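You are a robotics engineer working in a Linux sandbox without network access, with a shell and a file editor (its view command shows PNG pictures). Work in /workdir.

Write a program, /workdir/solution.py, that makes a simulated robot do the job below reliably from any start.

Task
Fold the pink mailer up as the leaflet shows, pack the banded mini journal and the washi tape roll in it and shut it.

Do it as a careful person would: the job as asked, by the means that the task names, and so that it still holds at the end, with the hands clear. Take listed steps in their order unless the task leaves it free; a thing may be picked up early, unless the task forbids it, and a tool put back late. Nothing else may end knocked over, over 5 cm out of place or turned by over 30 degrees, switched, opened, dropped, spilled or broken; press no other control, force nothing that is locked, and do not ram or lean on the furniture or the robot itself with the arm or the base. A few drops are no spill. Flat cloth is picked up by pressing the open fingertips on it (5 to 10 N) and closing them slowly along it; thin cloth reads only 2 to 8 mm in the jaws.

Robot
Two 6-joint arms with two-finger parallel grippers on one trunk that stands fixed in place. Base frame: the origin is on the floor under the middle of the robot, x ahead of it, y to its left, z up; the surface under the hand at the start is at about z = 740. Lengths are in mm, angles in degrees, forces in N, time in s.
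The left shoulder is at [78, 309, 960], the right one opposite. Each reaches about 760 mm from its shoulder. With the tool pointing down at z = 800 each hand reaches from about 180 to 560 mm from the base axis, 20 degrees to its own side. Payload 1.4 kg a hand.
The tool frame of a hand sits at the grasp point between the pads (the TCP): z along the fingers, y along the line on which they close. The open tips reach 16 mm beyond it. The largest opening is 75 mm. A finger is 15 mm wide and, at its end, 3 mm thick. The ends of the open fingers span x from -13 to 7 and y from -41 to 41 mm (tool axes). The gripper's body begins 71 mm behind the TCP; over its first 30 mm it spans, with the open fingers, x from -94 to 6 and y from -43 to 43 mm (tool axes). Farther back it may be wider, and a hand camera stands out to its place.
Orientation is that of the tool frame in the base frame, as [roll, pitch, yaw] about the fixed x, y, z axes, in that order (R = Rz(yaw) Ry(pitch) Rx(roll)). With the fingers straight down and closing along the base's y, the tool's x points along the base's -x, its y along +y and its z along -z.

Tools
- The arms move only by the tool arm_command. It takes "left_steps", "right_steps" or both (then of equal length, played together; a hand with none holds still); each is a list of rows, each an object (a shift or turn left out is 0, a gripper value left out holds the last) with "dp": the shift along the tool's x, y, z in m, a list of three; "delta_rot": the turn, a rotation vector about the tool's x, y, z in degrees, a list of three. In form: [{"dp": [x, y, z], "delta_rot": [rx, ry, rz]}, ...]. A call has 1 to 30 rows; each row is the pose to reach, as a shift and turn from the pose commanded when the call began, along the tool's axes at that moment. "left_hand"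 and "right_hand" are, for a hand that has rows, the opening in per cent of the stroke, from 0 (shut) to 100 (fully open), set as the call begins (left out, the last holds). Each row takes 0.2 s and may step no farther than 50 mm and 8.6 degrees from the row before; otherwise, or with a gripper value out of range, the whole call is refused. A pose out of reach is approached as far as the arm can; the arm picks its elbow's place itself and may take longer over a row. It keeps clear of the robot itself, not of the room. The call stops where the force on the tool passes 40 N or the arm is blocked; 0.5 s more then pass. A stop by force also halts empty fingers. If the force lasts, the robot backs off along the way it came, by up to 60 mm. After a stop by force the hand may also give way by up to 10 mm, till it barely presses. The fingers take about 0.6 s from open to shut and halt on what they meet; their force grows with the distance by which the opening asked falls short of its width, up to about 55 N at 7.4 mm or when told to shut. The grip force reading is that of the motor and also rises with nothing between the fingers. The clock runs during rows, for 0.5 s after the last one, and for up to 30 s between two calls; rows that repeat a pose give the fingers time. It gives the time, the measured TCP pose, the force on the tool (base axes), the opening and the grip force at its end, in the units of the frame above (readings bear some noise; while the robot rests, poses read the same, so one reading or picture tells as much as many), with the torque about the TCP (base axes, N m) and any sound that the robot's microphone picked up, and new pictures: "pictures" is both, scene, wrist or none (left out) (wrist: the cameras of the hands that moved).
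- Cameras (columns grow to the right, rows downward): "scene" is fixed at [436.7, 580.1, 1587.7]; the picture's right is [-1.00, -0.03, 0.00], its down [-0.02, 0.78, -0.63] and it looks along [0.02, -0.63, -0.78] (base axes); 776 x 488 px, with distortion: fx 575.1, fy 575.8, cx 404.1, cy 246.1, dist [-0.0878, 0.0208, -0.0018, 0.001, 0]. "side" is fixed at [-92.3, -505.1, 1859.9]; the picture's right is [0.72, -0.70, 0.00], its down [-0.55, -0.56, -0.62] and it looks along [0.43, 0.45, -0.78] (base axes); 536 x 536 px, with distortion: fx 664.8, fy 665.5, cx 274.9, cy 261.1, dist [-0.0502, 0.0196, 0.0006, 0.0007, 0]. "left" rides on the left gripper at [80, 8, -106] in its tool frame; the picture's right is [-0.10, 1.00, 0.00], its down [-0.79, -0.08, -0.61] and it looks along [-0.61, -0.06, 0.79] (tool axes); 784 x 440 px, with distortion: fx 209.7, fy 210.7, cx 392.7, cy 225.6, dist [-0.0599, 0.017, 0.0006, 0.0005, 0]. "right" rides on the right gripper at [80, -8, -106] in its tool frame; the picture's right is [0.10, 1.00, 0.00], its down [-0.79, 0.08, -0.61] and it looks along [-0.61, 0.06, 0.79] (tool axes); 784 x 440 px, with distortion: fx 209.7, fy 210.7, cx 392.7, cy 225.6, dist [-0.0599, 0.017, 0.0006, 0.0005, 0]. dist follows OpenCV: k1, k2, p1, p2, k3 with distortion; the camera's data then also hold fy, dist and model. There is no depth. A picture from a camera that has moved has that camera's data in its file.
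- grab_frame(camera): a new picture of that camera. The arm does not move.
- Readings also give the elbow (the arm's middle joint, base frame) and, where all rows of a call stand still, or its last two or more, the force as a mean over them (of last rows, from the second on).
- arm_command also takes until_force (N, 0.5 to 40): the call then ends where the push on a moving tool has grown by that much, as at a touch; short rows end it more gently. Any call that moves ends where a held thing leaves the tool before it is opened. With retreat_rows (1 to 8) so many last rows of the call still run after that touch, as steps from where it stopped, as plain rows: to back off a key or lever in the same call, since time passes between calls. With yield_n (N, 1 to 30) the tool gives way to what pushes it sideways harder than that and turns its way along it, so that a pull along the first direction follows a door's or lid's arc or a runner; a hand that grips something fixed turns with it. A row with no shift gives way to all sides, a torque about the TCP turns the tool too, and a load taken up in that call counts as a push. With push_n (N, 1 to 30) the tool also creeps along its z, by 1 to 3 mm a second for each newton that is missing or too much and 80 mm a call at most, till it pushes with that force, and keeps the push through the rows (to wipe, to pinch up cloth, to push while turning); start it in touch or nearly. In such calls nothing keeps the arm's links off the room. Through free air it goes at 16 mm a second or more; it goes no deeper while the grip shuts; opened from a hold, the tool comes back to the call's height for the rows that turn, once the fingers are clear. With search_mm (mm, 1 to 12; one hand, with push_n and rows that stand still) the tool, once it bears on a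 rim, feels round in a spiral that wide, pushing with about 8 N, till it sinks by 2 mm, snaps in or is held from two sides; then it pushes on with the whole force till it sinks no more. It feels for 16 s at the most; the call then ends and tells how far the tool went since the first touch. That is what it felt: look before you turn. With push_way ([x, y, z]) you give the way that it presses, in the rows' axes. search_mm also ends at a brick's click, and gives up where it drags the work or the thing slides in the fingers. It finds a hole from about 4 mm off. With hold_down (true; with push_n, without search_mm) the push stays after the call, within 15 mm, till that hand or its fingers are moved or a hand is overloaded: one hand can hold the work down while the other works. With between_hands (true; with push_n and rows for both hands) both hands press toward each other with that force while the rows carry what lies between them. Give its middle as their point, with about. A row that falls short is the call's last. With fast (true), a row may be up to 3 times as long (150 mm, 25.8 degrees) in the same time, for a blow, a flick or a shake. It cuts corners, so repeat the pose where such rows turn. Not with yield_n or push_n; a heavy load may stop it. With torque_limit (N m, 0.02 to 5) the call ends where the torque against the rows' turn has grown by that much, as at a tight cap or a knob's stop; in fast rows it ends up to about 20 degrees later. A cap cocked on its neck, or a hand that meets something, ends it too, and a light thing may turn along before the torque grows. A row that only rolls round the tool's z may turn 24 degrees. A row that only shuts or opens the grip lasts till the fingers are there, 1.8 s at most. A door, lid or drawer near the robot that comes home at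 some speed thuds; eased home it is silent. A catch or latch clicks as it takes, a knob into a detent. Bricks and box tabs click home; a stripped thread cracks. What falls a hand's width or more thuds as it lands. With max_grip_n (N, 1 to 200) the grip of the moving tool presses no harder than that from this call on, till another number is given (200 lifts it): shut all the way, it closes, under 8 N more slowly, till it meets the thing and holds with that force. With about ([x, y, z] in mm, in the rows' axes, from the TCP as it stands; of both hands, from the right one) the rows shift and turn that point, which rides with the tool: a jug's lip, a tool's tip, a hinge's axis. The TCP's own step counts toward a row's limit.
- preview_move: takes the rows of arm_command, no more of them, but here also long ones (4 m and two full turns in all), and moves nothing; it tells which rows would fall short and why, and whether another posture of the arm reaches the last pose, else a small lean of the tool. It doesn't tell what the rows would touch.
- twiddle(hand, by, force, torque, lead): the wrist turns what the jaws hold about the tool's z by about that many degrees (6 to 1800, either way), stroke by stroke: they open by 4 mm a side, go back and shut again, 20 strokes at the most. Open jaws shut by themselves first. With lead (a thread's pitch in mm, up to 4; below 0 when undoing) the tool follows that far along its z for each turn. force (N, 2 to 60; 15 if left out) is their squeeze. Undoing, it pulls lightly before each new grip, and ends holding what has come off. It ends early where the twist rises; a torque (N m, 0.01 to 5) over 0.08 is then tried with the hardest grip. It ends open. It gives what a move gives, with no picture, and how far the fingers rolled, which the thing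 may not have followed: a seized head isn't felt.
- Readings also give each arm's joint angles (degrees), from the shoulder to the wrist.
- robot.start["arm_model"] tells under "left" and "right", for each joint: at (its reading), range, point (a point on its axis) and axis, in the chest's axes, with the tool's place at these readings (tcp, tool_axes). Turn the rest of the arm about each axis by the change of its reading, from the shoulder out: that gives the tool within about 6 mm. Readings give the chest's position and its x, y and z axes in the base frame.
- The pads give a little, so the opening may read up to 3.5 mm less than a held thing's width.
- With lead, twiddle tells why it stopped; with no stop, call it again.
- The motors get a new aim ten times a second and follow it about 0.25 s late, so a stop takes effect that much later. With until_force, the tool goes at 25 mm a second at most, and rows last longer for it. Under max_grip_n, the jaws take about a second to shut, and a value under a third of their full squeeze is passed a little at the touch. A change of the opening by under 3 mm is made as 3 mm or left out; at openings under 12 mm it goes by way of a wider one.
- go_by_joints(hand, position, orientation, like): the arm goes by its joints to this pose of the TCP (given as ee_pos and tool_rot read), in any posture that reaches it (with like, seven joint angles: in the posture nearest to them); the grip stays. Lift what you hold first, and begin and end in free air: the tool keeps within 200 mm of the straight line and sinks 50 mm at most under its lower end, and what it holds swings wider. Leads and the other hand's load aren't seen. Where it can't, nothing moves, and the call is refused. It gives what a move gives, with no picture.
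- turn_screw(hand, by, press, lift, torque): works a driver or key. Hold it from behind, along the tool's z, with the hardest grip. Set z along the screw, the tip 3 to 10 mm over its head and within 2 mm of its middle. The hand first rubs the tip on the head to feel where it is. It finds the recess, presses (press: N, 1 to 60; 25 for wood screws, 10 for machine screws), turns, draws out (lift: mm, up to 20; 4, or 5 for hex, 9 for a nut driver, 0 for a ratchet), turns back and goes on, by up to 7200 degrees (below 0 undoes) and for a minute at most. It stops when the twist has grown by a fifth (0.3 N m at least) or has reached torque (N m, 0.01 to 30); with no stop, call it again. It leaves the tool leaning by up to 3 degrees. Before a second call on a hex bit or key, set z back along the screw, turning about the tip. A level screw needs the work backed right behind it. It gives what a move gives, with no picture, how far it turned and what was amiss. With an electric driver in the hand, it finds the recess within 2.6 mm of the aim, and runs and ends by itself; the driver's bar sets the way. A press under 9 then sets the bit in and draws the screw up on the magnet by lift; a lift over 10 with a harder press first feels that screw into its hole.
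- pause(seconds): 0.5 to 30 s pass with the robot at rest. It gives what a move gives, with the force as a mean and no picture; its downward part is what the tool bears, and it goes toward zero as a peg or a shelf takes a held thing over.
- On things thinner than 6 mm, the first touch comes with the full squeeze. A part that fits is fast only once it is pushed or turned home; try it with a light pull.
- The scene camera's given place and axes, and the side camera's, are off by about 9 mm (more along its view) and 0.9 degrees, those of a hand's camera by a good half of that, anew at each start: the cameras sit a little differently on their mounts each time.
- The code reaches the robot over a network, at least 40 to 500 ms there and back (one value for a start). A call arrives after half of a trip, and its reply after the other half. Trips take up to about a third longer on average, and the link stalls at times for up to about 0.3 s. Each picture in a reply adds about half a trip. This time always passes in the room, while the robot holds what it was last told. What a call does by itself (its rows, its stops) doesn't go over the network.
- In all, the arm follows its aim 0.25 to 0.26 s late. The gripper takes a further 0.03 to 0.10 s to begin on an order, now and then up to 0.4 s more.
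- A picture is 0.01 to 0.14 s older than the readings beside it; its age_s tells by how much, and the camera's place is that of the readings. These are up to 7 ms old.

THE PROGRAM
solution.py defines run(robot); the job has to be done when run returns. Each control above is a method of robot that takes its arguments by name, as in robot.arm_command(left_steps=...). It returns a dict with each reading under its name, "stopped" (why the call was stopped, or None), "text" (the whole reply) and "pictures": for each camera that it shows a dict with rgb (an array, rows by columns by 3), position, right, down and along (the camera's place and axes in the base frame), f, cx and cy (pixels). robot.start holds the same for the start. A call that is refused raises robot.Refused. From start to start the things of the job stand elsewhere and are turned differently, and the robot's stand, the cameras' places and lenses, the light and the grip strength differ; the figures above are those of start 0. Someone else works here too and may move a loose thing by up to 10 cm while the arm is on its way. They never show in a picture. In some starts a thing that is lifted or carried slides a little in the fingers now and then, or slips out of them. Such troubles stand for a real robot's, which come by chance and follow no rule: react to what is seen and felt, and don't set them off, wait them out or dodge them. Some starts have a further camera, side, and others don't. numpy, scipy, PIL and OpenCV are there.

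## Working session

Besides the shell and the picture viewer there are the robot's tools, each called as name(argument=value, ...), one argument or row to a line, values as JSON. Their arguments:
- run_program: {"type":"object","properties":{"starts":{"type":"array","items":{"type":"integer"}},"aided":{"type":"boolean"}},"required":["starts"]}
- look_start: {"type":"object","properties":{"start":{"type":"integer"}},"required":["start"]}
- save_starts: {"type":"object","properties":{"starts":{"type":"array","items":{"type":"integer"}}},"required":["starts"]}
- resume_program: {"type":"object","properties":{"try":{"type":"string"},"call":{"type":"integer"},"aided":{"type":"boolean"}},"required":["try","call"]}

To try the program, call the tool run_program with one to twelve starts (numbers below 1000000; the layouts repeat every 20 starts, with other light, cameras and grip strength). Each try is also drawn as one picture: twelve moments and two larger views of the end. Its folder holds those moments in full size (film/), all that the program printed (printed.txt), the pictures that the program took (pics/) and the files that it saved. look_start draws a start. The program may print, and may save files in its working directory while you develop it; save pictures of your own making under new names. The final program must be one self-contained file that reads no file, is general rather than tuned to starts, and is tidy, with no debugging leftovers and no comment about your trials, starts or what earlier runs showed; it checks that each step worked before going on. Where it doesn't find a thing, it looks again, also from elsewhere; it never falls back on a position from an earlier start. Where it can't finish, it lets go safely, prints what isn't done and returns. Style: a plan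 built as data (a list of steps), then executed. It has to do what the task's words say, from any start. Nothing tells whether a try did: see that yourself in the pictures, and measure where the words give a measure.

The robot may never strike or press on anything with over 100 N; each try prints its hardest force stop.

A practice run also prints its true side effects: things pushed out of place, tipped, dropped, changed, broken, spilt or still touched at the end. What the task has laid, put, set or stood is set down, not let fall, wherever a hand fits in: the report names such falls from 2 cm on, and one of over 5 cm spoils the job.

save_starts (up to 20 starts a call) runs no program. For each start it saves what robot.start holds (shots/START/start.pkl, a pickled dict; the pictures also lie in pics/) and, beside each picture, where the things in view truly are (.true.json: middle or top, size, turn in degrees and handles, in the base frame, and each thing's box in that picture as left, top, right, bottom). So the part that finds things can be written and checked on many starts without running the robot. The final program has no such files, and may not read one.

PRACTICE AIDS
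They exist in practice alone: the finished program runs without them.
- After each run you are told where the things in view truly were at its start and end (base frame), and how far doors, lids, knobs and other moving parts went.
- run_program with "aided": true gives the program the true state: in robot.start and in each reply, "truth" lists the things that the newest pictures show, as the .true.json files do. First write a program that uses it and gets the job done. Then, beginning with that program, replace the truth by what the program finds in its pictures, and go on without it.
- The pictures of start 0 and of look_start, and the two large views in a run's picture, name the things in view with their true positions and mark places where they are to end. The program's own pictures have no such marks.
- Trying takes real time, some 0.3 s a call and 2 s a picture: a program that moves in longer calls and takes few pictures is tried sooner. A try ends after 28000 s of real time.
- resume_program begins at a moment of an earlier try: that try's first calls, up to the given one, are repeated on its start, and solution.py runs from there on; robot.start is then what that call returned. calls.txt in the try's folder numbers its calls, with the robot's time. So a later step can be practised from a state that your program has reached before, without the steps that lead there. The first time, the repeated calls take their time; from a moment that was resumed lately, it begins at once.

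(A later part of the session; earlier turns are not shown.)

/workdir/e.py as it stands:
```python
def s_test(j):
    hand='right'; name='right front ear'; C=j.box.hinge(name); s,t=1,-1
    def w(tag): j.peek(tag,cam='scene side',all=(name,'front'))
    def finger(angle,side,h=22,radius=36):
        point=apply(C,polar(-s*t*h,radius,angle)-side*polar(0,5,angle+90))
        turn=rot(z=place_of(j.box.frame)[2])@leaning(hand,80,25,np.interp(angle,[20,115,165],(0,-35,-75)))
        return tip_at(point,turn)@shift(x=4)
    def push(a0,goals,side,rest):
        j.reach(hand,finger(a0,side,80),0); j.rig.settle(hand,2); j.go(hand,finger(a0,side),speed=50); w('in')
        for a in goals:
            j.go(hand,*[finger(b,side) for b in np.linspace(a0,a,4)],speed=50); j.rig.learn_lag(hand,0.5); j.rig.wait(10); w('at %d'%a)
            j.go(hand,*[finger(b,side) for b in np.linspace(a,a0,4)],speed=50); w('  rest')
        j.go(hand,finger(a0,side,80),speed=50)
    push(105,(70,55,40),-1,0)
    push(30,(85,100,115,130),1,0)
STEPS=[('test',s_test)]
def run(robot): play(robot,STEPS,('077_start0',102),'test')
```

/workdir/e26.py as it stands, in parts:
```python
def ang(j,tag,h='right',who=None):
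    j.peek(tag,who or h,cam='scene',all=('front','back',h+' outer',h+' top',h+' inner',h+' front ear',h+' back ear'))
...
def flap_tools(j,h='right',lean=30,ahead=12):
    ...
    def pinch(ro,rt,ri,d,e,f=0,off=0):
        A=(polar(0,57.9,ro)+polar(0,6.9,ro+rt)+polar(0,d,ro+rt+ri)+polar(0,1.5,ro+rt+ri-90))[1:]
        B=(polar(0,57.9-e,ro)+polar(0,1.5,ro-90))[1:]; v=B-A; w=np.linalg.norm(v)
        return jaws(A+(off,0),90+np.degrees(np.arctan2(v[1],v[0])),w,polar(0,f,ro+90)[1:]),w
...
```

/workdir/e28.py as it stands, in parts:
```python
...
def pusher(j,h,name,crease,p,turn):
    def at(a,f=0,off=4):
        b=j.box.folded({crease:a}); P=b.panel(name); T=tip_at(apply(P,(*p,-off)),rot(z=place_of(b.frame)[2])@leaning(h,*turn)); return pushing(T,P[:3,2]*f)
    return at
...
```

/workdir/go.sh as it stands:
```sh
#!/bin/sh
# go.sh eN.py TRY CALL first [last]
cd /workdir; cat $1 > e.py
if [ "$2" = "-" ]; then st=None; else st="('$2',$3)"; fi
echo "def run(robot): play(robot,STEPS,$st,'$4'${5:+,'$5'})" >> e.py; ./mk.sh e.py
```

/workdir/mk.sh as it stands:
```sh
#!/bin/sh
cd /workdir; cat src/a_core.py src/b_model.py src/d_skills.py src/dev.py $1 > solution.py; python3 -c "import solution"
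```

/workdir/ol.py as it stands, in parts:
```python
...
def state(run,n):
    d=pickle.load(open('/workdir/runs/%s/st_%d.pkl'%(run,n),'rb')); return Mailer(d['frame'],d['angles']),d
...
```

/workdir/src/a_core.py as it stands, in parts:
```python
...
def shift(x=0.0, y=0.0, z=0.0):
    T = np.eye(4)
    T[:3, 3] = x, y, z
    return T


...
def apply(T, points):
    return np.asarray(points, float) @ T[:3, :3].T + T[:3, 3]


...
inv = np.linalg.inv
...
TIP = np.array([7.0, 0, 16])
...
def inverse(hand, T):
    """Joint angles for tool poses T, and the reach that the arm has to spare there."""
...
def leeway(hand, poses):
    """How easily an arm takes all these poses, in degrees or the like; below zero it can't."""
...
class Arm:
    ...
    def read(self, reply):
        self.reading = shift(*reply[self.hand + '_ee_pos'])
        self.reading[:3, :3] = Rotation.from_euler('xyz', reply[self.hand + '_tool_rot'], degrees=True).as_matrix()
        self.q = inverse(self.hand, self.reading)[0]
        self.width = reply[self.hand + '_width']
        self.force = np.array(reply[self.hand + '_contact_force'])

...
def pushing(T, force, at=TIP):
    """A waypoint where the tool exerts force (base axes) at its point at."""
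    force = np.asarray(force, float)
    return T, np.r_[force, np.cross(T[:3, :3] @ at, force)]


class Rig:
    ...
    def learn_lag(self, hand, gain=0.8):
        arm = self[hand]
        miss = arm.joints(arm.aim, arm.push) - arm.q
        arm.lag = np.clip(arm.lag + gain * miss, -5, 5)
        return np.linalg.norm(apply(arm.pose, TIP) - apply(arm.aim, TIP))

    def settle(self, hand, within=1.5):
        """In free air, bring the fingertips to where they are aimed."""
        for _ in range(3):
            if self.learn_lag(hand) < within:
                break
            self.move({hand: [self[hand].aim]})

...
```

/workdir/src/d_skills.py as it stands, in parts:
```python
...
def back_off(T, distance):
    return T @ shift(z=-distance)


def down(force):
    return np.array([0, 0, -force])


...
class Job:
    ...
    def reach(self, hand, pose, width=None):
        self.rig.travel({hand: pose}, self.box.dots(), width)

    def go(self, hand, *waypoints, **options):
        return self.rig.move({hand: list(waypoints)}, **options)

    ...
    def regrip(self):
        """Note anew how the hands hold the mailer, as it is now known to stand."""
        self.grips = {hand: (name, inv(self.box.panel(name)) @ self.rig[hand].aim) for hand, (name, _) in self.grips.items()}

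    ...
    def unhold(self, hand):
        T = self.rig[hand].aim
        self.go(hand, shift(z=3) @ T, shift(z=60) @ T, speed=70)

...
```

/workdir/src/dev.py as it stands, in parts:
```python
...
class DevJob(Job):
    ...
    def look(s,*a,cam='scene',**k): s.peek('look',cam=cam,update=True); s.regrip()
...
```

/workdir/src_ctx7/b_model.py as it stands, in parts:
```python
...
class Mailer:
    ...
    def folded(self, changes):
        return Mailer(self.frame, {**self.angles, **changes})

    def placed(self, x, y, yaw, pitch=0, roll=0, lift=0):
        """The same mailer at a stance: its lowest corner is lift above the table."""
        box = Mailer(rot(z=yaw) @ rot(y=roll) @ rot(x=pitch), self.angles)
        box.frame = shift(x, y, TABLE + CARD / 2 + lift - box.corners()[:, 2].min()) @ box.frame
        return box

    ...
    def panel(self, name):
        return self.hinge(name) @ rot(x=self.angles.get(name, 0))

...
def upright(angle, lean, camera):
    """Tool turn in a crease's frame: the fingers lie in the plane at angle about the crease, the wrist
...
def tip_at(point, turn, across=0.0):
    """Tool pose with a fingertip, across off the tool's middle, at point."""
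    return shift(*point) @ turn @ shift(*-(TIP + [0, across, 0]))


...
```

```bash
cd /workdir; cat > e32.py <<'E'
exec(open('/workdir/e28.py').read())
def s_lid(j):
    j.unhold('left'); h='left'
    grip=tip_at((-55,78,0),upright(0,-45,1)); up=j.box.folded({'back':89}); mid=j.box.folded({'back':82})
    T=mid.panel('lid')@grip; O=shift(*apply(j.box.panel('lid')@grip,TIP)-apply(T,TIP))@T
    j.reach(h,back_off(O,60),45); j.rig.settle(h,2); j.go(h,O,speed=60); ang(j,'in',who=h)
    j.go(h,O,pushing(T,down(1)),pushing(up.panel('lid')@grip,down(3)),width=0,max_grip_n=200,dwell=3,speed=60); ang(j,'bitten',who=h)
    assert j.rig[h].width>1
    j.box=up; j.grips[h]=('lid',grip); j.look()
    j.go(h,pushing(j.box.folded({'back':89,'lid':0}).panel('lid')@j.grips[h][1],down(6))); j.rig.learn_lag(h,0.7); j.go(h,(j.rig[h].aim,j.rig[h].push)); ang(j,'pressed',who=h)
def s_front(j):
    h='right'; at=pusher(j,h,'front','front',(-45,45),(45,25,50))
    j.reach(h,at(74,off=20)[0],0); j.rig.settle(h,2)
    for a in (85,92,96):
        j.go(h,at(a,0.5),speed=30); ang(j,'at %d'%a)
    j.go(h,at(74,off=20),speed=20); ang(j,'off')
STEPS=[('lid',s_lid),('front',s_front)]
E
./go.sh e32.py 077_start0 142 lid
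```

```text
(no output)
```

resume_program(
  try="077_start0",
  call=142,
  aided=true,
)

```text
start 0: the program crashed; ended at 372 s after 1 calls; force stops 0; side effects: none; picture: runs/082_start0/film.png
truly, at the start (base frame, mm): pink mailer middle [390.0, 70.0, 741.0], turned -108.0 degrees; banded mini journal middle [508.0, -229.0, 752.0], turned -5.0 degrees; pink mailer inside top [394.0, 69.0, 743.0], turned -108.0 degrees; washi tape roll middle [495.0, -323.0, 752.0], turned 171.0 degrees; order board middle [503.0, -269.0, 742.0], turned -9.0 degrees; pink mailer right inner wall middle [333.0, -102.0, 741.0], turned to -0.0 degrees (shut 90.0, open 0.0); pink mailer right wall top middle [343.0, -72.0, 741.0], turned to -0.0 degrees (shut 90.0, open 0.0); pink mailer right back ear middle [431.0, -57.0, 741.0], turned to 0.0 degrees (shut 90.0, open 0.0); pink mailer right outer wall middle [353.0, -42.0, 741.0], turned to -0.0 degrees (shut 90.0, open 0.0); pink mailer right lid wing middle [511.0, -73.0, 741.0], turned to 0.0 degrees (shut 90.0, open 0.0); pink mailer right front ear middle [281.0, -7.0, 741.0], turned to -0.0 degrees (shut 90.0, open 0.0); pink mailer left front ear middle [349.0, 197.0, 741.0], turned to -0.0 degrees (shut 90.0, open 0.0); pink mailer back wall middle [467.0, 45.0, 741.0], turned to -0.0 degrees (shut 90.0, open 0.0); pink mailer left inner wall middle [447.0, 242.0, 741.0], turned to -0.0 degrees (shut 90.0, open 0.0); pink mailer lid middle [542.0, 20.0, 741.0], turned to -0.0 degrees (shut 90.0, open 0.0); pink mailer left wall top middle [437.0, 212.0, 741.0], turned to -0.0 degrees (shut 90.0, open 0.0)
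truly, at the end (base frame, mm): pink mailer middle [358.0, 200.0, 741.0], turned -93.0 degrees; banded mini journal middle [508.0, -229.0, 752.0], turned -5.0 degrees; pink mailer inside top [362.0, 200.0, 743.0], turned -93.0 degrees; washi tape roll middle [495.0, -323.0, 752.0], turned 171.0 degrees; pink mailer right wall top middle [352.0, 75.0, 790.0], turned to 43.9 degrees (shut 90.0, open 0.0); pink mailer right outer wall middle [353.0, 93.0, 764.0], turned to 51.1 degrees (shut 90.0, open 0.0); pink mailer right inner wall middle [353.0, 81.0, 821.0], turned to 5.6 degrees (shut 90.0, open 0.0); pink mailer front wall middle [300.0, 202.0, 769.0], turned to 77.2 degrees (shut 90.0, open 0.0); pink mailer right front ear middle [318.0, 113.0, 773.0], turned to 80.4 degrees (shut 90.0, open 0.0); pink mailer right back ear middle [396.0, 110.0, 776.0], turned to 83.3 degrees (shut 90.0, open 0.0); pink mailer left front ear middle [304.0, 310.0, 768.0], turned to -4.4 degrees (shut 90.0, open 0.0); pink mailer back wall middle [421.0, 197.0, 768.0], turned to 66.2 degrees (shut 90.0, open 0.0); pink mailer left outer wall middle [364.0, 317.0, 742.0], turned to 0.4 degrees (shut 90.0, open 0.0); pink mailer left back ear middle [429.0, 304.0, 765.0], turned to -9.6 degrees (shut 90.0, open 0.0); pink mailer lid middle [454.0, 195.0, 840.0], turned to -0.7 degrees (shut 90.0, open 0.0); pink mailer right lid wing middle [449.0, 97.0, 840.0], turned to 0.1 degrees (shut 90.0, open 0.0)
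truly, parts that move: pink mailer right inner wall turns from 90 (shut) to 0 (open) degrees: -0 at the start, -0 to 5.6 on the way, 5.6 at the end; pink mailer right wall top turns from 90 (shut) to 0 (open) degrees: -0 at the start, -0 to 43.9 on the way, 43.9 at the end; pink mailer right back ear turns from 90 (shut) to 0 (open) degrees: 0 at the start, 0 to 83.3 on the way, 83.3 at the end; pink mailer right outer wall turns from 90 (shut) to 0 (open) degrees: -0 at the start, -0 to 51.1 on the way, 51.1 at the end; pink mailer right lid wing turns from 90 (shut) to 0 (open) degrees: 0 at the start, 0 to 0.1 on the way, 0.1 at the end; pink mailer right front ear turns from 90 (shut) to 0 (open) degrees: -0 at the start, -0 to 80.4 on the way, 80.4 at the end; pink mailer left front ear turns from 90 (shut) to 0 (open) degrees: -0 at the start, -4.4 to -0 on the way, -4.4 at the end; pink mailer back wall turns from 90 (shut) to 0 (open) degrees: -0 at the start, -0 to 66.2 on the way, 66.2 at the end
Traceback (most recent call last):
  File "solution.py", line 803, in run
    def run(robot): play(robot,STEPS,('077_start0',142),'lid')
                    ~~~~^^^^^^^^^^^^^^^^^^^^^^^^^^^^^^^^^^^^^^
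  File "solution.py", line 785, in play
    f(j); j.look(); j.mark(n); j.show()
    ~^^^
  File "solution.py", line 791, in s_lid
    j.reach(h,back_off(O,60),45); j.rig.settle(h,2); j.go(h,O,speed=60); ang(j,'in',who=h)
    ~~~~~~~^^^^^^^^^^^^^^^^^^^^^
  File "solution.py", line 522, in reach
    self.rig.travel({hand: pose}, self.box.dots(), width)
    ~~~~~~~~~~~~~~~^^^^^^^^^^^^^^^^^^^^^^^^^^^^^^^^^^^^^^
  File "solution.py", line 346, in travel
    raise Trouble('the %s hand cannot reach its place' % hand)
<run_path>.Trouble: the left hand cannot reach its place
```

```bash
cd /workdir; cat > o2.py <<'E'
from ol import *
B,d=state('077_start0',142)
for pos in ((358,200,-93),(335,200,-85)):
 b=B.placed(*pos)
 for name,pt in (('lid',(-55,78,0)),('flap',(-50,31,0))):
  for mid in (80,86,92):
    o=[]
    for lean,cam in ((-15,1),(-30,1),(-45,1),(-60,1),(15,-1),(30,-1)):
        grip=tip_at(pt,upright(0,lean,cam)); T=b.folded({'back':mid}).panel(name)@grip; O=shift(*apply(b.panel(name)@grip,TIP)-apply(T,TIP))@T
        o.append(leeway('left',[O,back_off(O,40)]))
    print(pos,name,mid,np.array(o), inverse('left',O)[0])
E
python3 o2.py
```

```text
(358, 200, -93) lid 80 [ -2.2  -3.3  -7.3 -15.6  -4.1  -5.8] [  0.7  46.1  63.5  82.6  60.5 -92.6]
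(358, 200, -93) lid 86 [ 8.8  6.6  1.1 -9.4  7.9  5.7] [  0.6  39.1  74.7  72.5  60.2 -92.7]
(358, 200, -93) lid 92 [18.8 15.8  9.  -3.7 18.5 15.9] [  0.5  32.8  84.7  62.9  60.  -92.9]
(358, 200, -93) flap 80 [-26.5 -27.9 -27.8 -33.6 -26.3 -28.2] [  1.4  55.1  36.2 100.5  60.3 -91.8]
(358, 200, -93) flap 86 [ -7.7  -8.5 -12.8 -22.5 -11.  -12. ] [  1.4  44.5  54.6  86.8  60.2 -91.9]
(358, 200, -93) flap 92 [  5.    2.9  -3.  -15.    3.8   2. ] [  1.3  36.5  67.6  75.7  60.  -92. ]
(335, 200, -85) lid 80 [7.6 8.5 6.7 0.9 5.1 5.7] [ -2.   35.7  80.9  72.5  59.5 -86.5]
(335, 200, -85) lid 86 [16.6 16.7 13.7  6.  14.7 15. ] [ -1.8  29.6  89.8  63.7  59.8 -86.3]
(335, 200, -85) lid 92 [25.2 24.8 20.7 11.1 23.9 23.9] [ -1.7  23.9  98.2  54.9  60.1 -86.1]
(335, 200, -85) flap 80 [ -7.1  -4.5  -4.8  -8.9 -12.5  -9.9] [ -1.5  40.1  62.7  86.1  59.4 -86. ]
(335, 200, -85) flap 86 [ 3.4  4.6  2.9 -3.4  0.3  1.5] [ -1.3  32.9  73.6  76.3  59.8 -85.7]
(335, 200, -85) flap 92 [12.9 13.3 10.3  2.1 10.9 11.5] [ -1.1  26.4  83.3  67.   60.1 -85.5]
```

```bash
cd /workdir; sed -i "s/upright(0,-45,1)/upright(0,-32,1)/; s/'back':82/'back':87/; s/back_off(O,60),45/back_off(O,60),62/; s/O=shift(\*apply(j.box.panel('lid')@grip,TIP)-apply(T,TIP))@T/O=shift(*apply(j.box.panel('lid')@grip,TIP+[0,0,-30])-apply(T,TIP+[0,0,-30]))@T/" e32.py; ./go.sh e32.py 077_start0 142 lid
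```

```text
(no output)
```

resume_program(
  try="077_start0",
  call=142,
  aided=true,
)

```text
start 0: the program ran to its end; ended at 419 s after 28 calls; force stops 0; side effects: mailer lid is still touched; mailer left dust is still touched; picture: runs/083_start0/film.png
truly, at the start (base frame, mm): pink mailer middle [390.0, 70.0, 741.0], turned -108.0 degrees; banded mini journal middle [508.0, -229.0, 752.0], turned -5.0 degrees; pink mailer inside top [394.0, 69.0, 743.0], turned -108.0 degrees; washi tape roll middle [495.0, -323.0, 752.0], turned 171.0 degrees; order board middle [503.0, -269.0, 742.0], turned -9.0 degrees; pink mailer right inner wall middle [333.0, -102.0, 741.0], turned to -0.0 degrees (shut 90.0, open 0.0); pink mailer right wall top middle [343.0, -72.0, 741.0], turned to -0.0 degrees (shut 90.0, open 0.0); pink mailer right back ear middle [431.0, -57.0, 741.0], turned to 0.0 degrees (shut 90.0, open 0.0); pink mailer right outer wall middle [353.0, -42.0, 741.0], turned to -0.0 degrees (shut 90.0, open 0.0); pink mailer right lid wing middle [511.0, -73.0, 741.0], turned to 0.0 degrees (shut 90.0, open 0.0); pink mailer right front ear middle [281.0, -7.0, 741.0], turned to -0.0 degrees (shut 90.0, open 0.0); pink mailer left front ear middle [349.0, 197.0, 741.0], turned to -0.0 degrees (shut 90.0, open 0.0); pink mailer back wall middle [467.0, 45.0, 741.0], turned to -0.0 degrees (shut 90.0, open 0.0); pink mailer left inner wall middle [447.0, 242.0, 741.0], turned to -0.0 degrees (shut 90.0, open 0.0); pink mailer lid middle [542.0, 20.0, 741.0], turned to -0.0 degrees (shut 90.0, open 0.0); pink mailer left wall top middle [437.0, 212.0, 741.0], turned to -0.0 degrees (shut 90.0, open 0.0)
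truly, at the end (base frame, mm): pink mailer middle [341.0, 200.0, 742.0], turned -93.0 degrees; banded mini journal middle [508.0, -229.0, 752.0], turned -5.0 degrees; pink mailer inside top [345.0, 199.0, 743.0], turned -93.0 degrees; washi tape roll middle [495.0, -323.0, 752.0], turned 171.0 degrees; pink mailer left lid wing middle [405.0, 295.0, 850.0], turned to -0.7 degrees (shut 90.0, open 0.0); pink mailer front wall middle [287.0, 202.0, 770.0], turned to 84.6 degrees (shut 90.0, open 0.0); pink mailer right front ear middle [305.0, 113.0, 771.0], turned to 81.4 degrees (shut 90.0, open 0.0); pink mailer lid middle [400.0, 197.0, 849.0], turned to 7.0 degrees (shut 90.0, open 0.0); pink mailer tuck flap middle [401.0, 196.0, 924.0], turned to -0.0 degrees (shut 90.0, open 0.0); pink mailer right outer wall middle [336.0, 92.0, 763.0], turned to 48.9 degrees (shut 90.0, open 0.0); pink mailer left back ear middle [404.0, 304.0, 769.0], turned to -7.7 degrees (shut 90.0, open 0.0); pink mailer right wall top middle [335.0, 73.0, 789.0], turned to 44.0 degrees (shut 90.0, open 0.0); pink mailer right inner wall middle [336.0, 78.0, 820.0], turned to 5.6 degrees (shut 90.0, open 0.0); pink mailer right back ear middle [370.0, 111.0, 772.0], turned to 83.1 degrees (shut 90.0, open 0.0); pink mailer back wall middle [396.0, 197.0, 771.0], turned to 82.6 degrees (shut 90.0, open 0.0); pink mailer left outer wall middle [346.0, 317.0, 742.0], turned to 0.8 degrees (shut 90.0, open 0.0)
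truly, parts that move: pink mailer right inner wall turns from 90 (shut) to 0 (open) degrees: -0 at the start, -0 to 5.6 on the way, 5.6 at the end; pink mailer right wall top turns from 90 (shut) to 0 (open) degrees: -0 at the start, -0 to 44 on the way, 44 at the end; pink mailer right back ear turns from 90 (shut) to 0 (open) degrees: 0 at the start, 0 to 83.3 on the way, 83.1 at the end; pink mailer right outer wall turns from 90 (shut) to 0 (open) degrees: -0 at the start, -0 to 51.1 on the way, 48.9 at the end; pink mailer right lid wing turns from 90 (shut) to 0 (open) degrees: 0 at the start, 0 to 0.1 on the way, 0.1 at the end; pink mailer right front ear turns from 90 (shut) to 0 (open) degrees: -0 at the start, -0 to 83.6 on the way, 81.4 at the end; pink mailer left front ear turns from 90 (shut) to 0 (open) degrees: -0 at the start, -4.4 to -0 on the way, -4.4 at the end; pink mailer back wall turns from 90 (shut) to 0 (open) degrees: -0 at the start, -0 to 83 on the way, 82.6 at the end
149 in front=77 back=67 ro=51 rt=44 ri=6 rfe=80 rbe=83 | err [-1.1 -2.8 -6.4] F [-1.4  2.8 -0.3] w 61.5
151 bitten front~77 back=78 ro=50 rt=44 ri=6 rfe=80 rbe=83 moved [  1 -10   1   0   0   0] | err [-0.   1.  -5.2] F [-1.   0.5  2.5] w 2.3
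152 look back=78 lid=10 moved [  1 -10   1   0   0   0]
155 pressed front~77 back=83 ro=50 rt=44 ri=6 rfe=80 rbe=83 moved [ 0 -6  0  0  0  1] | err [-0.1  0.2 -5.6] F [0.1 3.  2.7] w 2.3
156 look back=83 moved [ 0 -6  0  0  0  1]
MARK 156 lid
    [342 199 -92   0   0  -1] front=77 back=83 lid=7 lfe=-4 lbe=-8 li=44 rfe=80 rbe=83 ro=50 rt=44 ri=6
  route lack 1 [ 28.9  19.5  45.1 221.3] [ 19.5  33.1  14.2 130.9]
163 at 85 front=82 back=83 ro=50 rt=44 ri=6 rfe=80 rbe=83 | err [-0.8 -1.3  0.5] F [-4.1 -0.2  0.3] w 0.0
165 at 92 front=85 back=83 ro=49 rt=44 ri=6 rfe=82 rbe=83 | err [-0.5 -4.1 -0.2] F [ 2.  -1.6 -0.1] w 0.0
167 at 96 front=87 back=83 ro=49 rt=44 ri=6 rfe=84 rbe=83 | err [-0.4 -5.1 -1.2] F [ 2.1 -1.4  2.6] w 0.0
169 off front=85 back=83 ro=49 rt=44 ri=6 rfe=81 rbe=83 | err [ 2.7 -1.1 -6.8] F [2.  0.5 2.2] w 0.0
170 look front=85
MARK 170 front
    [341 200 -93   0   0  -1] front=85 back=83 lid=7 lfe=-4 lbe=-8 li=44 rfe=81 rbe=83 ro=49 rt=44 ri=6
```

```bash
cd /workdir; cat > e33.py <<'E'
exec(open('/workdir/e28.py').read())
def s_tilt(j):
    h='left'; j.go(h,pushing(j.box.folded({'back':90,'lid':10}).panel('lid')@j.grips[h][1],down(7))); ang(j,'pressed',who=h)
def s_roll(j):
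    h='right'; jaws,pinch=flap_tools(j); ro=j.box.angles[h+' outer']
    P,w=pinch(55,70,14,42,20,off=45)
    j.reach(h,P[0],w); j.rig.settle(h,1.5)
    for rows in ([(55,70,14,42,20,1,20),(57,70,14,42,20,1),(70,70,14,42,20,1)],[(80,70,14,42,20,1),(86,70,16,41,20,1)]):
        j.go(h,*[pinch(*r)[0] for r in rows],speed=50); ang(j,str(rows[-1])); j.rig.learn_lag(h,0.5)
    for rt,ri,d,e in ((74,30,39,22),(76,46,36,24),(78,60,34,25),(80,74,32,26),(84,84,31,27),(88,92,31,27)):
        P,w=pinch(88,rt,ri,d,e,1.5)
        j.go(h,P,speed=30,width=w-1 if ri<92 else 0,max_grip_n=25,dwell=2 if ri<92 else 5); ang(j,'%d %d w%.0f'%(rt,ri,w)); j.rig.learn_lag(h,0.4)
STEPS=[('tilt',s_tilt),('roll',s_roll)]
E
./go.sh e33.py 083_start0 170 tilt
```

```text
(no output)
```

resume_program(
  try="083_start0",
  call=170,
  aided=true,
)

```text
start 0: the program ran to its end; ended at 454 s after 25 calls; force stops 0; side effects: mailer lid is still touched; mailer left dust is still touched; mailer right side is still touched; mailer right inner is still touched; picture: runs/084_start0/film.png
truly, at the start (base frame, mm): pink mailer middle [390.0, 70.0, 741.0], turned -108.0 degrees; banded mini journal middle [508.0, -229.0, 752.0], turned -5.0 degrees; pink mailer inside top [394.0, 69.0, 743.0], turned -108.0 degrees; washi tape roll middle [495.0, -323.0, 752.0], turned 171.0 degrees; order board middle [503.0, -269.0, 742.0], turned -9.0 degrees; pink mailer right inner wall middle [333.0, -102.0, 741.0], turned to -0.0 degrees (shut 90.0, open 0.0); pink mailer right wall top middle [343.0, -72.0, 741.0], turned to -0.0 degrees (shut 90.0, open 0.0); pink mailer right back ear middle [431.0, -57.0, 741.0], turned to 0.0 degrees (shut 90.0, open 0.0); pink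 mailer right outer wall middle [353.0, -42.0, 741.0], turned to -0.0 degrees (shut 90.0, open 0.0); pink mailer right lid wing middle [511.0, -73.0, 741.0], turned to 0.0 degrees (shut 90.0, open 0.0); pink mailer right front ear middle [281.0, -7.0, 741.0], turned to -0.0 degrees (shut 90.0, open 0.0); pink mailer left front ear middle [349.0, 197.0, 741.0], turned to -0.0 degrees (shut 90.0, open 0.0); pink mailer back wall middle [467.0, 45.0, 741.0], turned to -0.0 degrees (shut 90.0, open 0.0); pink mailer left inner wall middle [447.0, 242.0, 741.0], turned to -0.0 degrees (shut 90.0, open 0.0); pink mailer lid middle [542.0, 20.0, 741.0], turned to -0.0 degrees (shut 90.0, open 0.0); pink mailer left wall top middle [437.0, 212.0, 741.0], turned to -0.0 degrees (shut 90.0, open 0.0)
truly, at the end (base frame, mm): pink mailer middle [334.0, 205.0, 741.0], turned -92.0 degrees; banded mini journal middle [508.0, -229.0, 752.0], turned -5.0 degrees; pink mailer inside top [338.0, 205.0, 743.0], turned -92.0 degrees; washi tape roll middle [495.0, -323.0, 752.0], turned 171.0 degrees; pink mailer right wall top middle [331.0, 120.0, 799.0], turned to 94.9 degrees (shut 90.0, open 0.0); pink mailer right outer wall middle [331.0, 117.0, 771.0], turned to 89.9 degrees (shut 90.0, open 0.0); pink mailer right inner wall middle [331.0, 133.0, 772.0], turned to 65.5 degrees (shut 90.0, open 0.0); pink mailer right front ear middle [299.0, 121.0, 771.0], turned to 89.5 degrees (shut 90.0, open 0.0); pink mailer left lid wing middle [384.0, 301.0, 849.0], turned to -0.8 degrees (shut 90.0, open 0.0); pink mailer right lid wing middle [376.0, 105.0, 849.0], turned to -1.3 degrees (shut 90.0, open 0.0); pink mailer lid middle [379.0, 203.0, 849.0], turned to 10.7 degrees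 (shut 90.0, open 0.0); pink mailer tuck flap middle [367.0, 204.0, 923.0], turned to -0.0 degrees (shut 90.0, open 0.0); pink mailer front wall middle [280.0, 207.0, 770.0], turned to 84.8 degrees (shut 90.0, open 0.0); pink mailer back wall middle [387.0, 203.0, 771.0], turned to 88.6 degrees (shut 90.0, open 0.0); pink mailer left back ear middle [394.0, 310.0, 769.0], turned to -7.7 degrees (shut 90.0, open 0.0); pink mailer left outer wall middle [339.0, 322.0, 742.0], turned to 0.6 degrees (shut 90.0, open 0.0)
truly, parts that move: pink mailer right inner wall turns from 90 (shut) to 0 (open) degrees: -0 at the start, -0 to 65.8 on the way, 65.5 at the end; pink mailer right wall top turns from 90 (shut) to 0 (open) degrees: -0 at the start, -0 to 94.9 on the way, 94.9 at the end; pink mailer right back ear turns from 90 (shut) to 0 (open) degrees: 0 at the start, 0 to 89.2 on the way, 89.2 at the end; pink mailer right outer wall turns from 90 (shut) to 0 (open) degrees: -0 at the start, -0 to 90.4 on the way, 89.9 at the end; pink mailer right lid wing turns from 90 (shut) to 0 (open) degrees: 0 at the start, -3.9 to 0.1 on the way, -1.3 at the end; pink mailer right front ear turns from 90 (shut) to 0 (open) degrees: -0 at the start, -0 to 90.2 on the way, 89.5 at the end; pink mailer left front ear turns from 90 (shut) to 0 (open) degrees: -0 at the start, -4.4 to -0 on the way, -4.4 at the end; pink mailer back wall turns from 90 (shut) to 0 (open) degrees: -0 at the start, -0 to 90 on the way, 88.6 at the end
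 rt=44 ri=6 rfe=81 rbe=86 moved [ 0 -8  0  0  0  0] | err [-0.9 -3.  -5.3] F [-1.1  6.   2.1] w 2.3
173 look back=90 rbe=86 moved [ 0 -8  0  0  0  0]
MARK 173 tilt
    [334 200 -93   0   0  -1] front=84 back=90 lid=9 lfe=-4 lbe=-8 li=44 rfe=81 rbe=86 ro=49 rt=44 ri=6
  route lack 2 [17.1 33.1 14.2 86.6] [ 18.5  48.4  33.  204.4]
180 (70, 70, 14, 42, 20, 1) front=82 back=88 ro=70 rt=70 ri=10 rfe=85 rbe=87 moved [-1 -2  0  0  0  0] | err [1.6 3.5 2.3] F [ 2.5 -0.8 -1.2] w 57.1
182 (86, 70, 16, 41, 20, 1) front=82 back=88 ro=87 rt=70 ri=9 rfe=89 rbe~86 moved [-1 -2  0  0  0  0] | err [-1.4  3.7  3.6] F [1.7 0.2 1.2] w 57.1
183 !! right hand out of reach, approached as far as the arm can: row 2 (row 2: the arm would meet the robot's body; short by 7.0 mm and 7.0 degrees)
184 74 30 w49 front=82 back=88 ro=90 rt=74 ri=11 rfe=90 rbe~86 moved [-1 -2  0  0  0  0] | err [0. 0. 0.] F [ 1.1 -1.   0.7] w 49.3
185 !! right hand out of reach, approached as far as the arm can: row 1 (row 1: the arm would meet the robot's body; short by 5.0 mm and 5.0 degrees)
186 76 46 w40 front=82 back=88 ro=90 rt=80 ri=13 rfe=90 rbe~86 moved [-2 -2  0  0  0  0] | err [0. 0. 0.] F [ 2.8 -1.1  2.2] w 41.8
187 !! right hand out of reach, approached as far as the arm can: row 3 (row 3: the arm would meet the robot's body; short by 6.0 mm and 7.0 degrees)
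188 78 60 w32 front=83 back=88 ro=90 rt=88 ri=21 rfe=90 rbe~86 moved [-4  0  0  0 -1  1] | err [0. 0. 0.] F [ 7.7 -2.2  2.3] w 30.7
189 !! right hand out of reach, approached as far as the arm can: row 1 (row 1: the arm would meet the robot's body; short by 5.0 mm and 5.0 degrees)
190 80 74 w24 front=84 back=88 ro=90 rt=91 ri=32 rfe=90 rbe~86 moved [-5  0 -1  0  0  1] | err [0. 0. 0.] F [ 6.6 -1.5  1.3] w 22.3
191 !! right hand out of reach, approached as far as the arm can: row 1 (row 1: the arm would meet the robot's body; short by 3.0 mm and 5.0 degrees)
192 84 84 w16 front=84 back=88 ro=90 rt=93 ri=53 rfe=90 rbe~86 moved [-5  0  0  0  0  1] | err [0. 0. 0.] F [ 3.7 -1.5  3.1] w 16.2
193 !! right hand out of reach, approached as far as the arm can: row 1 (row 1: the arm would meet the robot's body; short by 3.0 mm and 5.0 degrees)
194 88 92 w11 front=85 back=88 ro=90 rt=95 ri=66 rfe=90 rbe~86 moved [-5  0 -1  0  0  0] | err [0. 0. 0.] F [ 3.1 -0.1  4.9] w 12.5
195 look rfe=90 ro=90 rt=95 ri=66 moved [-5  0 -1  0  0  0]
MARK 195 roll
    [334 205 -92   0   0  -1] front=85 back=89 lid=11 lfe=-4 lbe=-8 li=44 rfe=90 rbe=86 ro=90 rt=95 ri=66
```

```bash
cd /workdir; cat > e34.py <<'E'
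exec(open('/workdir/e28.py').read())
def s_click(j):
    h='right'; jaws,pinch=flap_tools(j,lean=22,ahead=22)
    j.go(h,j.rig[h].aim,width=0,max_grip_n=200,dwell=5); ang(j,'55N')
    P,w=pinch(89,94,60,32,30,0); j.go(h,P,width=w+2,dwell=2,speed=30); ang(j,'open %.0f'%w)
    P,w=pinch(89,94,62,47,44,0); j.go(h,P,width=w+2,dwell=2,speed=30); ang(j,'deep %.0f'%w); j.rig.learn_lag(h,0.5)
    j.go(h,P,width=0,max_grip_n=25,dwell=6); ang(j,'25N')
    P,w=pinch(89,60,118,47,44,0)
    j.go(h,P,width=0,max_grip_n=200,dwell=6,speed=20); ang(j,'55N')
    j.go(h,P,width=25,dwell=3); ang(j,'open')
STEPS=[('click',s_click)]
E
./go.sh e34.py 084_start0 195 click
```

```text
(no output)
```

resume_program(
  try="084_start0",
  call=195,
  aided=true,
)

```text
start 0: the program ran to its end; ended at 466 s after 13 calls; force stops 0; side effects: mailer lid is still touched; mailer left dust is still touched; mailer right side is still touched; mailer right inner is still touched; picture: runs/085_start0/film.png
truly, at the start (base frame, mm): pink mailer middle [390.0, 70.0, 741.0], turned -108.0 degrees; banded mini journal middle [508.0, -229.0, 752.0], turned -5.0 degrees; pink mailer inside top [394.0, 69.0, 743.0], turned -108.0 degrees; washi tape roll middle [495.0, -323.0, 752.0], turned 171.0 degrees; order board middle [503.0, -269.0, 742.0], turned -9.0 degrees; pink mailer right inner wall middle [333.0, -102.0, 741.0], turned to -0.0 degrees (shut 90.0, open 0.0); pink mailer right wall top middle [343.0, -72.0, 741.0], turned to -0.0 degrees (shut 90.0, open 0.0); pink mailer right back ear middle [431.0, -57.0, 741.0], turned to 0.0 degrees (shut 90.0, open 0.0); pink mailer right outer wall middle [353.0, -42.0, 741.0], turned to -0.0 degrees (shut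 90.0, open 0.0); pink mailer right lid wing middle [511.0, -73.0, 741.0], turned to 0.0 degrees (shut 90.0, open 0.0); pink mailer right front ear middle [281.0, -7.0, 741.0], turned to -0.0 degrees (shut 90.0, open 0.0); pink mailer left front ear middle [349.0, 197.0, 741.0], turned to -0.0 degrees (shut 90.0, open 0.0); pink mailer back wall middle [467.0, 45.0, 741.0], turned to -0.0 degrees (shut 90.0, open 0.0); pink mailer left inner wall middle [447.0, 242.0, 741.0], turned to -0.0 degrees (shut 90.0, open 0.0); pink mailer lid middle [542.0, 20.0, 741.0], turned to -0.0 degrees (shut 90.0, open 0.0); pink mailer left wall top middle [437.0, 212.0, 741.0], turned to -0.0 degrees (shut 90.0, open 0.0)
truly, at the end (base frame, mm): pink mailer middle [335.0, 206.0, 741.0], turned -93.0 degrees; banded mini journal middle [508.0, -229.0, 752.0], turned -5.0 degrees; pink mailer inside top [339.0, 206.0, 743.0], turned -93.0 degrees; washi tape roll middle [495.0, -323.0, 752.0], turned 171.0 degrees; pink mailer right wall top middle [331.0, 119.0, 800.0], turned to 84.9 degrees (shut 90.0, open 0.0); pink mailer right inner wall middle [332.0, 145.0, 783.0], turned to 45.0 degrees (shut 90.0, open 0.0); pink mailer right outer wall middle [331.0, 117.0, 771.0], turned to 87.7 degrees (shut 90.0, open 0.0); pink mailer right front ear middle [300.0, 122.0, 771.0], turned to 89.1 degrees (shut 90.0, open 0.0); pink mailer left lid wing middle [384.0, 302.0, 849.0], turned to -0.6 degrees (shut 90.0, open 0.0); pink mailer right back ear middle [361.0, 120.0, 770.0], turned to 89.2 degrees (shut 90.0, open 0.0); pink mailer right lid wing middle [376.0, 106.0, 849.0], turned to -1.3 degrees (shut 90.0, open 0.0); pink mailer lid middle [380.0, 204.0, 849.0], turned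 to 11.0 degrees (shut 90.0, open 0.0); pink mailer tuck flap middle [367.0, 205.0, 923.0], turned to -0.0 degrees (shut 90.0, open 0.0); pink mailer front wall middle [281.0, 209.0, 770.0], turned to 85.8 degrees (shut 90.0, open 0.0); pink mailer back wall middle [387.0, 204.0, 771.0], turned to 88.5 degrees (shut 90.0, open 0.0); pink mailer left back ear middle [395.0, 311.0, 769.0], turned to -7.7 degrees (shut 90.0, open 0.0)
truly, parts that move: pink mailer right inner wall turns from 90 (shut) to 0 (open) degrees: -0 at the start, -0 to 65.8 on the way, 45 at the end; pink mailer right wall top turns from 90 (shut) to 0 (open) degrees: -0 at the start, -0 to 99 on the way, 84.9 at the end; pink mailer right back ear turns from 90 (shut) to 0 (open) degrees: 0 at the start, 0 to 90 on the way, 89.2 at the end; pink mailer right outer wall turns from 90 (shut) to 0 (open) degrees: -0 at the start, -0 to 90.4 on the way, 87.7 at the end; pink mailer right lid wing turns from 90 (shut) to 0 (open) degrees: 0 at the start, -3.9 to 0 on the way, -1.3 at the end; pink mailer right front ear turns from 90 (shut) to 0 (open) degrees: -0 at the start, -0 to 90.2 on the way, 89.1 at the end; pink mailer left front ear turns from 90 (shut) to 0 (open) degrees: -0 at the start, -4.4 to -0 on the way, -4.4 at the end; pink mailer back wall turns from 90 (shut) to 0 (open) degrees: -0 at the start, -0 to 90 on the way, 88.5 at the end
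196 !! right hand out of reach, approached as far as the arm can: row 1 (row 1: the arm would meet the robot's body; short by 10.0 mm and 2.0 degrees)
197 55N front=85 back=89 ro=89 rt=97 ri=63 rfe=89 rbe=89 | err [0. 0. 0.] F [ 5.4 -1.6  5.7] w 12.2
198 !! right hand out of reach, approached as far as the arm can: row 1 (row 1: the arm would meet the robot's body; short by 7.0 mm and 4.0 degrees)
199 open 24 front=85 back=89 ro=86 rt=83 ri=46 rfe=89 rbe=89 | err [0. 0. 0.] F [ 3.1 -1.8  2.3] w 25.8
200 !! right hand out of reach, approached as far as the arm can: row 1 (row 1: the arm would meet the robot's body; short by 7.0 mm and 3.0 degrees)
201 deep 29 front=85 back=88 ro=86 rt=82 ri=45 rfe=89 rbe=89 | err [0. 0. 0.] F [ 4.2 -1.4  1.8] w 30.7
202 !! right hand out of reach, approached as far as the arm can: row 1 (row 1: the arm would meet the robot's body; short by 14.0 mm and 6.0 degrees)
203 25N front=85 back=89 ro=90 rt=98 ri=62 rfe=90 rbe=90 | err [0. 0. 0.] F [ 7.1 -1.2  0.9] w 13.9
204 !! right hand out of reach, approached as far as the arm can: row 1 (row 1: the arm would meet the robot's body; short by 6.0 mm and 2.0 degrees)
205 55N front=86 back=89 ro=90 rt=99 ri=60 rfe=89 rbe=89 | err [0. 0. 0.] F [ 4.7 -0.1  1.5] w 12.8
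206 !! right hand out of reach, approached as far as the arm can: row 1 (row 1: the arm would meet the robot's body; short by 14.0 mm and 6.0 degrees)
207 open front=86 back=88 ro=88 rt=85 ri=45 rfe=89 rbe=89 | err [0. 0. 0.] F [ 2.7 -0.6  2. ] w 24.9
208 look rbe=89 rt=85 ri=45
MARK 208 click
    [335 206 -93   0   0  -1] front=86 back=88 lid=11 lfe=-4 lbe=-8 li=44 rfe=89 rbe=89 ro=88 rt=85 ri=45
```

```bash
cd /workdir; ls runs/085_start0/pics | tail -8; ls runs/085_start0/film; cat mont.py; python3 - <<'E'
from ol import *
B,d=state('084_start0',195)
a=d['right']; T=inv(B.frame)@a['aim']; print(apply(T,TIP), T[:3,:3].round(2), a['lag'], a['q'])
E
```

```text
241_scene.json
241_scene.png
243_scene.json
243_scene.png
245_scene.json
245_scene.png
246_scene.json
246_scene.png
00_418s.png
01_442s.png
02_454s.png
03_456s.png
04_457s.png
05_459s.png
06_459s.png
07_461s.png
08_463s.png
09_465s.png
10_465s.png
11_466s.png
import sys,cv2,numpy as np,glob
out=sys.argv[1]; cols=int(sys.argv[2]); W=int(sys.argv[3]); fs=sys.argv[4:]
ims=[]
for f in fs:
    crop=None
    if '@' in f: f,c=f.split('@'); crop=list(map(int,c.split(',')))
    im=cv2.imread(f)
    if crop: im=im[crop[1]:crop[3],crop[0]:crop[2]]
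    im=cv2.resize(im,(W,int(im.shape[0]*W/im.shape[1])),interpolation=cv2.INTER_AREA if W<im.shape[1] else cv2.INTER_CUBIC)
    cv2.putText(im,f.split('/')[-1][:-4],(4,14),0,0.5,(0,255,255),1); ims.append(im)
rows=[]
for i in range(0,len(ims),cols):
    g=ims[i:i+cols]; H=max(x.shape[0] for x in g)
    r=np.hstack([np.pad(x,((0,H-x.shape[0]),(0,0),(0,0))) for x in g]); rows.append(np.pad(r,((0,0),(0,cols*W-r.shape[1]),(0,0))))
cv2.imwrite(out,np.vstack(rows))
[81.9 -7.9 47.7] [[-0.1 -0.9 -0.2]
 [-0.9  0.   0.5]
 [-0.5  0.3 -0.8]] [ 0.   0.5  0.1  1.1  0.3 -0.4] [ 61.1  37.7  99.3  12.1 108.9  64.2]
```

```bash
cd /workdir; cat > e33.py <<'E'
exec(open('/workdir/e28.py').read())
def s_tilt(j):
    h='left'; B=j.box.folded({'back':89,'lid':9}).placed(368,200,-88)
    j.go(h,pushing(j.box.panel('lid')@j.grips[h][1],down(-1)),pushing(B.panel('lid')@j.grips[h][1],down(-1)),pushing(B.panel('lid')@j.grips[h][1],down(7)),speed=50); j.box=B; ang(j,'pressed',who=h)
def s_roll(j):
    h='right'; jaws,pinch=flap_tools(j,32,15); ro=j.box.angles[h+' outer']
    P,w=pinch(55,70,14,42,20,off=45)
    j.reach(h,P[0],w); j.rig.settle(h,1.5)
    for rows in ([(55,70,14,42,20,1,20),(57,70,14,42,20,1),(70,70,14,42,20,1)],[(80,70,14,42,20,1),(86,70,16,41,20,1)]):
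        j.go(h,*[pinch(*r)[0] for r in rows],speed=50); ang(j,str(rows[-1])); j.rig.learn_lag(h,0.5)
    for rt,ri,d,e in ((82,20,42,26),(90,32,42,32),(92,48,42,37),(92,64,42,40)):
        P,w=pinch(89,rt,ri,d,e,1)
        j.go(h,P,speed=30,width=w,max_grip_n=200,dwell=2); ang(j,'%d %d w%.0f'%(rt,ri,w)); j.rig.learn_lag(h,0.4)
def s_click(j):
    h='right'; jaws,pinch=flap_tools(j,32,15)
    P,w=pinch(89,90,90,42,42,0)
    j.go(h,P,speed=15,width=0,max_grip_n=20,dwell=6); ang(j,'20N')
    j.go(h,P,speed=15,width=0,max_grip_n=200,dwell=6); ang(j,'55N')
    j.go(h,P,width=30,dwell=3); ang(j,'open')
STEPS=[('tilt',s_tilt),('roll',s_roll),('click',s_click)]
E
./go.sh e33.py 083_start0 170 tilt
```

```text
(no output)
```

resume_program(
  try="083_start0",
  call=170,
  aided=true,
)

```text
start 0: the program crashed; ended at 423 s after 3 calls; force stops 0; side effects: mailer lid is still touched; mailer left dust is still touched; picture: runs/086_start0/film.png
truly, at the start (base frame, mm): pink mailer middle [390.0, 70.0, 741.0], turned -108.0 degrees; banded mini journal middle [508.0, -229.0, 752.0], turned -5.0 degrees; pink mailer inside top [394.0, 69.0, 743.0], turned -108.0 degrees; washi tape roll middle [495.0, -323.0, 752.0], turned 171.0 degrees; order board middle [503.0, -269.0, 742.0], turned -9.0 degrees; pink mailer right inner wall middle [333.0, -102.0, 741.0], turned to -0.0 degrees (shut 90.0, open 0.0); pink mailer right wall top middle [343.0, -72.0, 741.0], turned to -0.0 degrees (shut 90.0, open 0.0); pink mailer right back ear middle [431.0, -57.0, 741.0], turned to 0.0 degrees (shut 90.0, open 0.0); pink mailer right outer wall middle [353.0, -42.0, 741.0], turned to -0.0 degrees (shut 90.0, open 0.0); pink mailer right lid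 wing middle [511.0, -73.0, 741.0], turned to 0.0 degrees (shut 90.0, open 0.0); pink mailer right front ear middle [281.0, -7.0, 741.0], turned to -0.0 degrees (shut 90.0, open 0.0); pink mailer left front ear middle [349.0, 197.0, 741.0], turned to -0.0 degrees (shut 90.0, open 0.0); pink mailer back wall middle [467.0, 45.0, 741.0], turned to -0.0 degrees (shut 90.0, open 0.0); pink mailer left inner wall middle [447.0, 242.0, 741.0], turned to -0.0 degrees (shut 90.0, open 0.0); pink mailer lid middle [542.0, 20.0, 741.0], turned to -0.0 degrees (shut 90.0, open 0.0); pink mailer left wall top middle [437.0, 212.0, 741.0], turned to -0.0 degrees (shut 90.0, open 0.0)
truly, at the end (base frame, mm): pink mailer middle [352.0, 202.0, 743.0], turned -89.0 degrees; banded mini journal middle [508.0, -229.0, 752.0], turned -5.0 degrees; pink mailer inside top [356.0, 202.0, 744.0], turned -89.0 degrees; washi tape roll middle [495.0, -323.0, 752.0], turned 171.0 degrees; pink mailer left lid wing middle [400.0, 299.0, 852.0], turned to -0.4 degrees (shut 90.0, open 0.0); pink mailer front wall middle [297.0, 201.0, 771.0], turned to 84.4 degrees (shut 90.0, open 0.0); pink mailer lid middle [401.0, 201.0, 850.0], turned to 9.8 degrees (shut 90.0, open 0.0); pink mailer tuck flap middle [393.0, 199.0, 925.0], turned to -0.0 degrees (shut 90.0, open 0.0); pink mailer right front ear middle [321.0, 113.0, 771.0], turned to 81.3 degrees (shut 90.0, open 0.0); pink mailer left back ear middle [407.0, 309.0, 772.0], turned to -7.7 degrees (shut 90.0, open 0.0); pink mailer right outer wall middle [353.0, 94.0, 763.0], turned to 48.9 degrees (shut 90.0, open 0.0); pink mailer back wall middle [405.0, 202.0, 772.0], turned to 86.5 degrees (shut 90.0, open 0.0); pink mailer right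 wall top middle [353.0, 75.0, 788.0], turned to 44.0 degrees (shut 90.0, open 0.0); pink mailer right inner wall middle [353.0, 79.0, 819.0], turned to 5.6 degrees (shut 90.0, open 0.0); pink mailer right back ear middle [383.0, 114.0, 770.0], turned to 83.2 degrees (shut 90.0, open 0.0); pink mailer left outer wall middle [350.0, 319.0, 745.0], turned to 0.8 degrees (shut 90.0, open 0.0)
truly, parts that move: pink mailer right inner wall turns from 90 (shut) to 0 (open) degrees: -0 at the start, -0 to 5.6 on the way, 5.6 at the end; pink mailer right wall top turns from 90 (shut) to 0 (open) degrees: -0 at the start, -0 to 44 on the way, 44 at the end; pink mailer right back ear turns from 90 (shut) to 0 (open) degrees: 0 at the start, 0 to 83.2 on the way, 83.2 at the end; pink mailer right outer wall turns from 90 (shut) to 0 (open) degrees: -0 at the start, -0 to 48.9 on the way, 48.9 at the end; pink mailer right lid wing turns from 90 (shut) to 0 (open) degrees: 0 at the start, 0 to 0 on the way, 0 at the end; pink mailer right front ear turns from 90 (shut) to 0 (open) degrees: -0 at the start, -0 to 81.4 on the way, 81.3 at the end; pink mailer left front ear turns from 90 (shut) to 0 (open) degrees: -0 at the start, -0 to -0 on the way, -0 at the end; pink mailer back wall turns from 90 (shut) to 0 (open) degrees: -0 at the start, -0 to 86.5 on the way, 86.5 at the end
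172 pressed front=84 back=86 ro=49 rt=44 ri=6 rfe=81 rbe=83 moved [ -3 -16   1   0   1  -1] | err [ 0.4 -7.8 -5. ] F [0.  0.2 2.3] w 2.3
173 look back=86 moved [ -3 -16   1   0   1  -1]
MARK 173 tilt
    [352 202 -89   0   1  -1] front=84 back=86 lid=10 lfe=-4 lbe=-8 li=44 rfe=81 rbe=83 ro=49 rt=44 ri=6
Traceback (most recent call last):
  File "solution.py", line 806, in run
    def run(robot): play(robot,STEPS,('083_start0',170),'tilt')
                    ~~~~^^^^^^^^^^^^^^^^^^^^^^^^^^^^^^^^^^^^^^^
  File "solution.py", line 785, in play
    f(j); j.look(); j.mark(n); j.show()
    ~^^^
  File "solution.py", line 791, in s_roll
    h='right'; jaws,pinch=flap_tools(j,32,15); ro=j.box.angles[h+' outer']
                          ~~~~~~~~~~^^^^^^^^^
  File "<string>", line 13, in flap_tools
KeyError: 32
```

```bash
cd /workdir; sed -i "s/flap_tools(j,32,15)/flap_tools(j,h,32,15)/" e33.py; sed -i "s/inv(self.box.panel(name)) @ self.rig\[hand\].aim)/inv(self.box.panel(name)) @ self.rig[hand].pose)/" src/d_skills.py; sed -i "s/h='left'; B=j.box.folded({'back':89,'lid':9}).placed(368,200,-88)/h='left'; j.regrip(); B=j.box.folded({'back':89,'lid':9}).placed(372,200,-88)/" e33.py; ./go.sh e33.py 083_start0 170 tilt
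```

```text
(no output)
```

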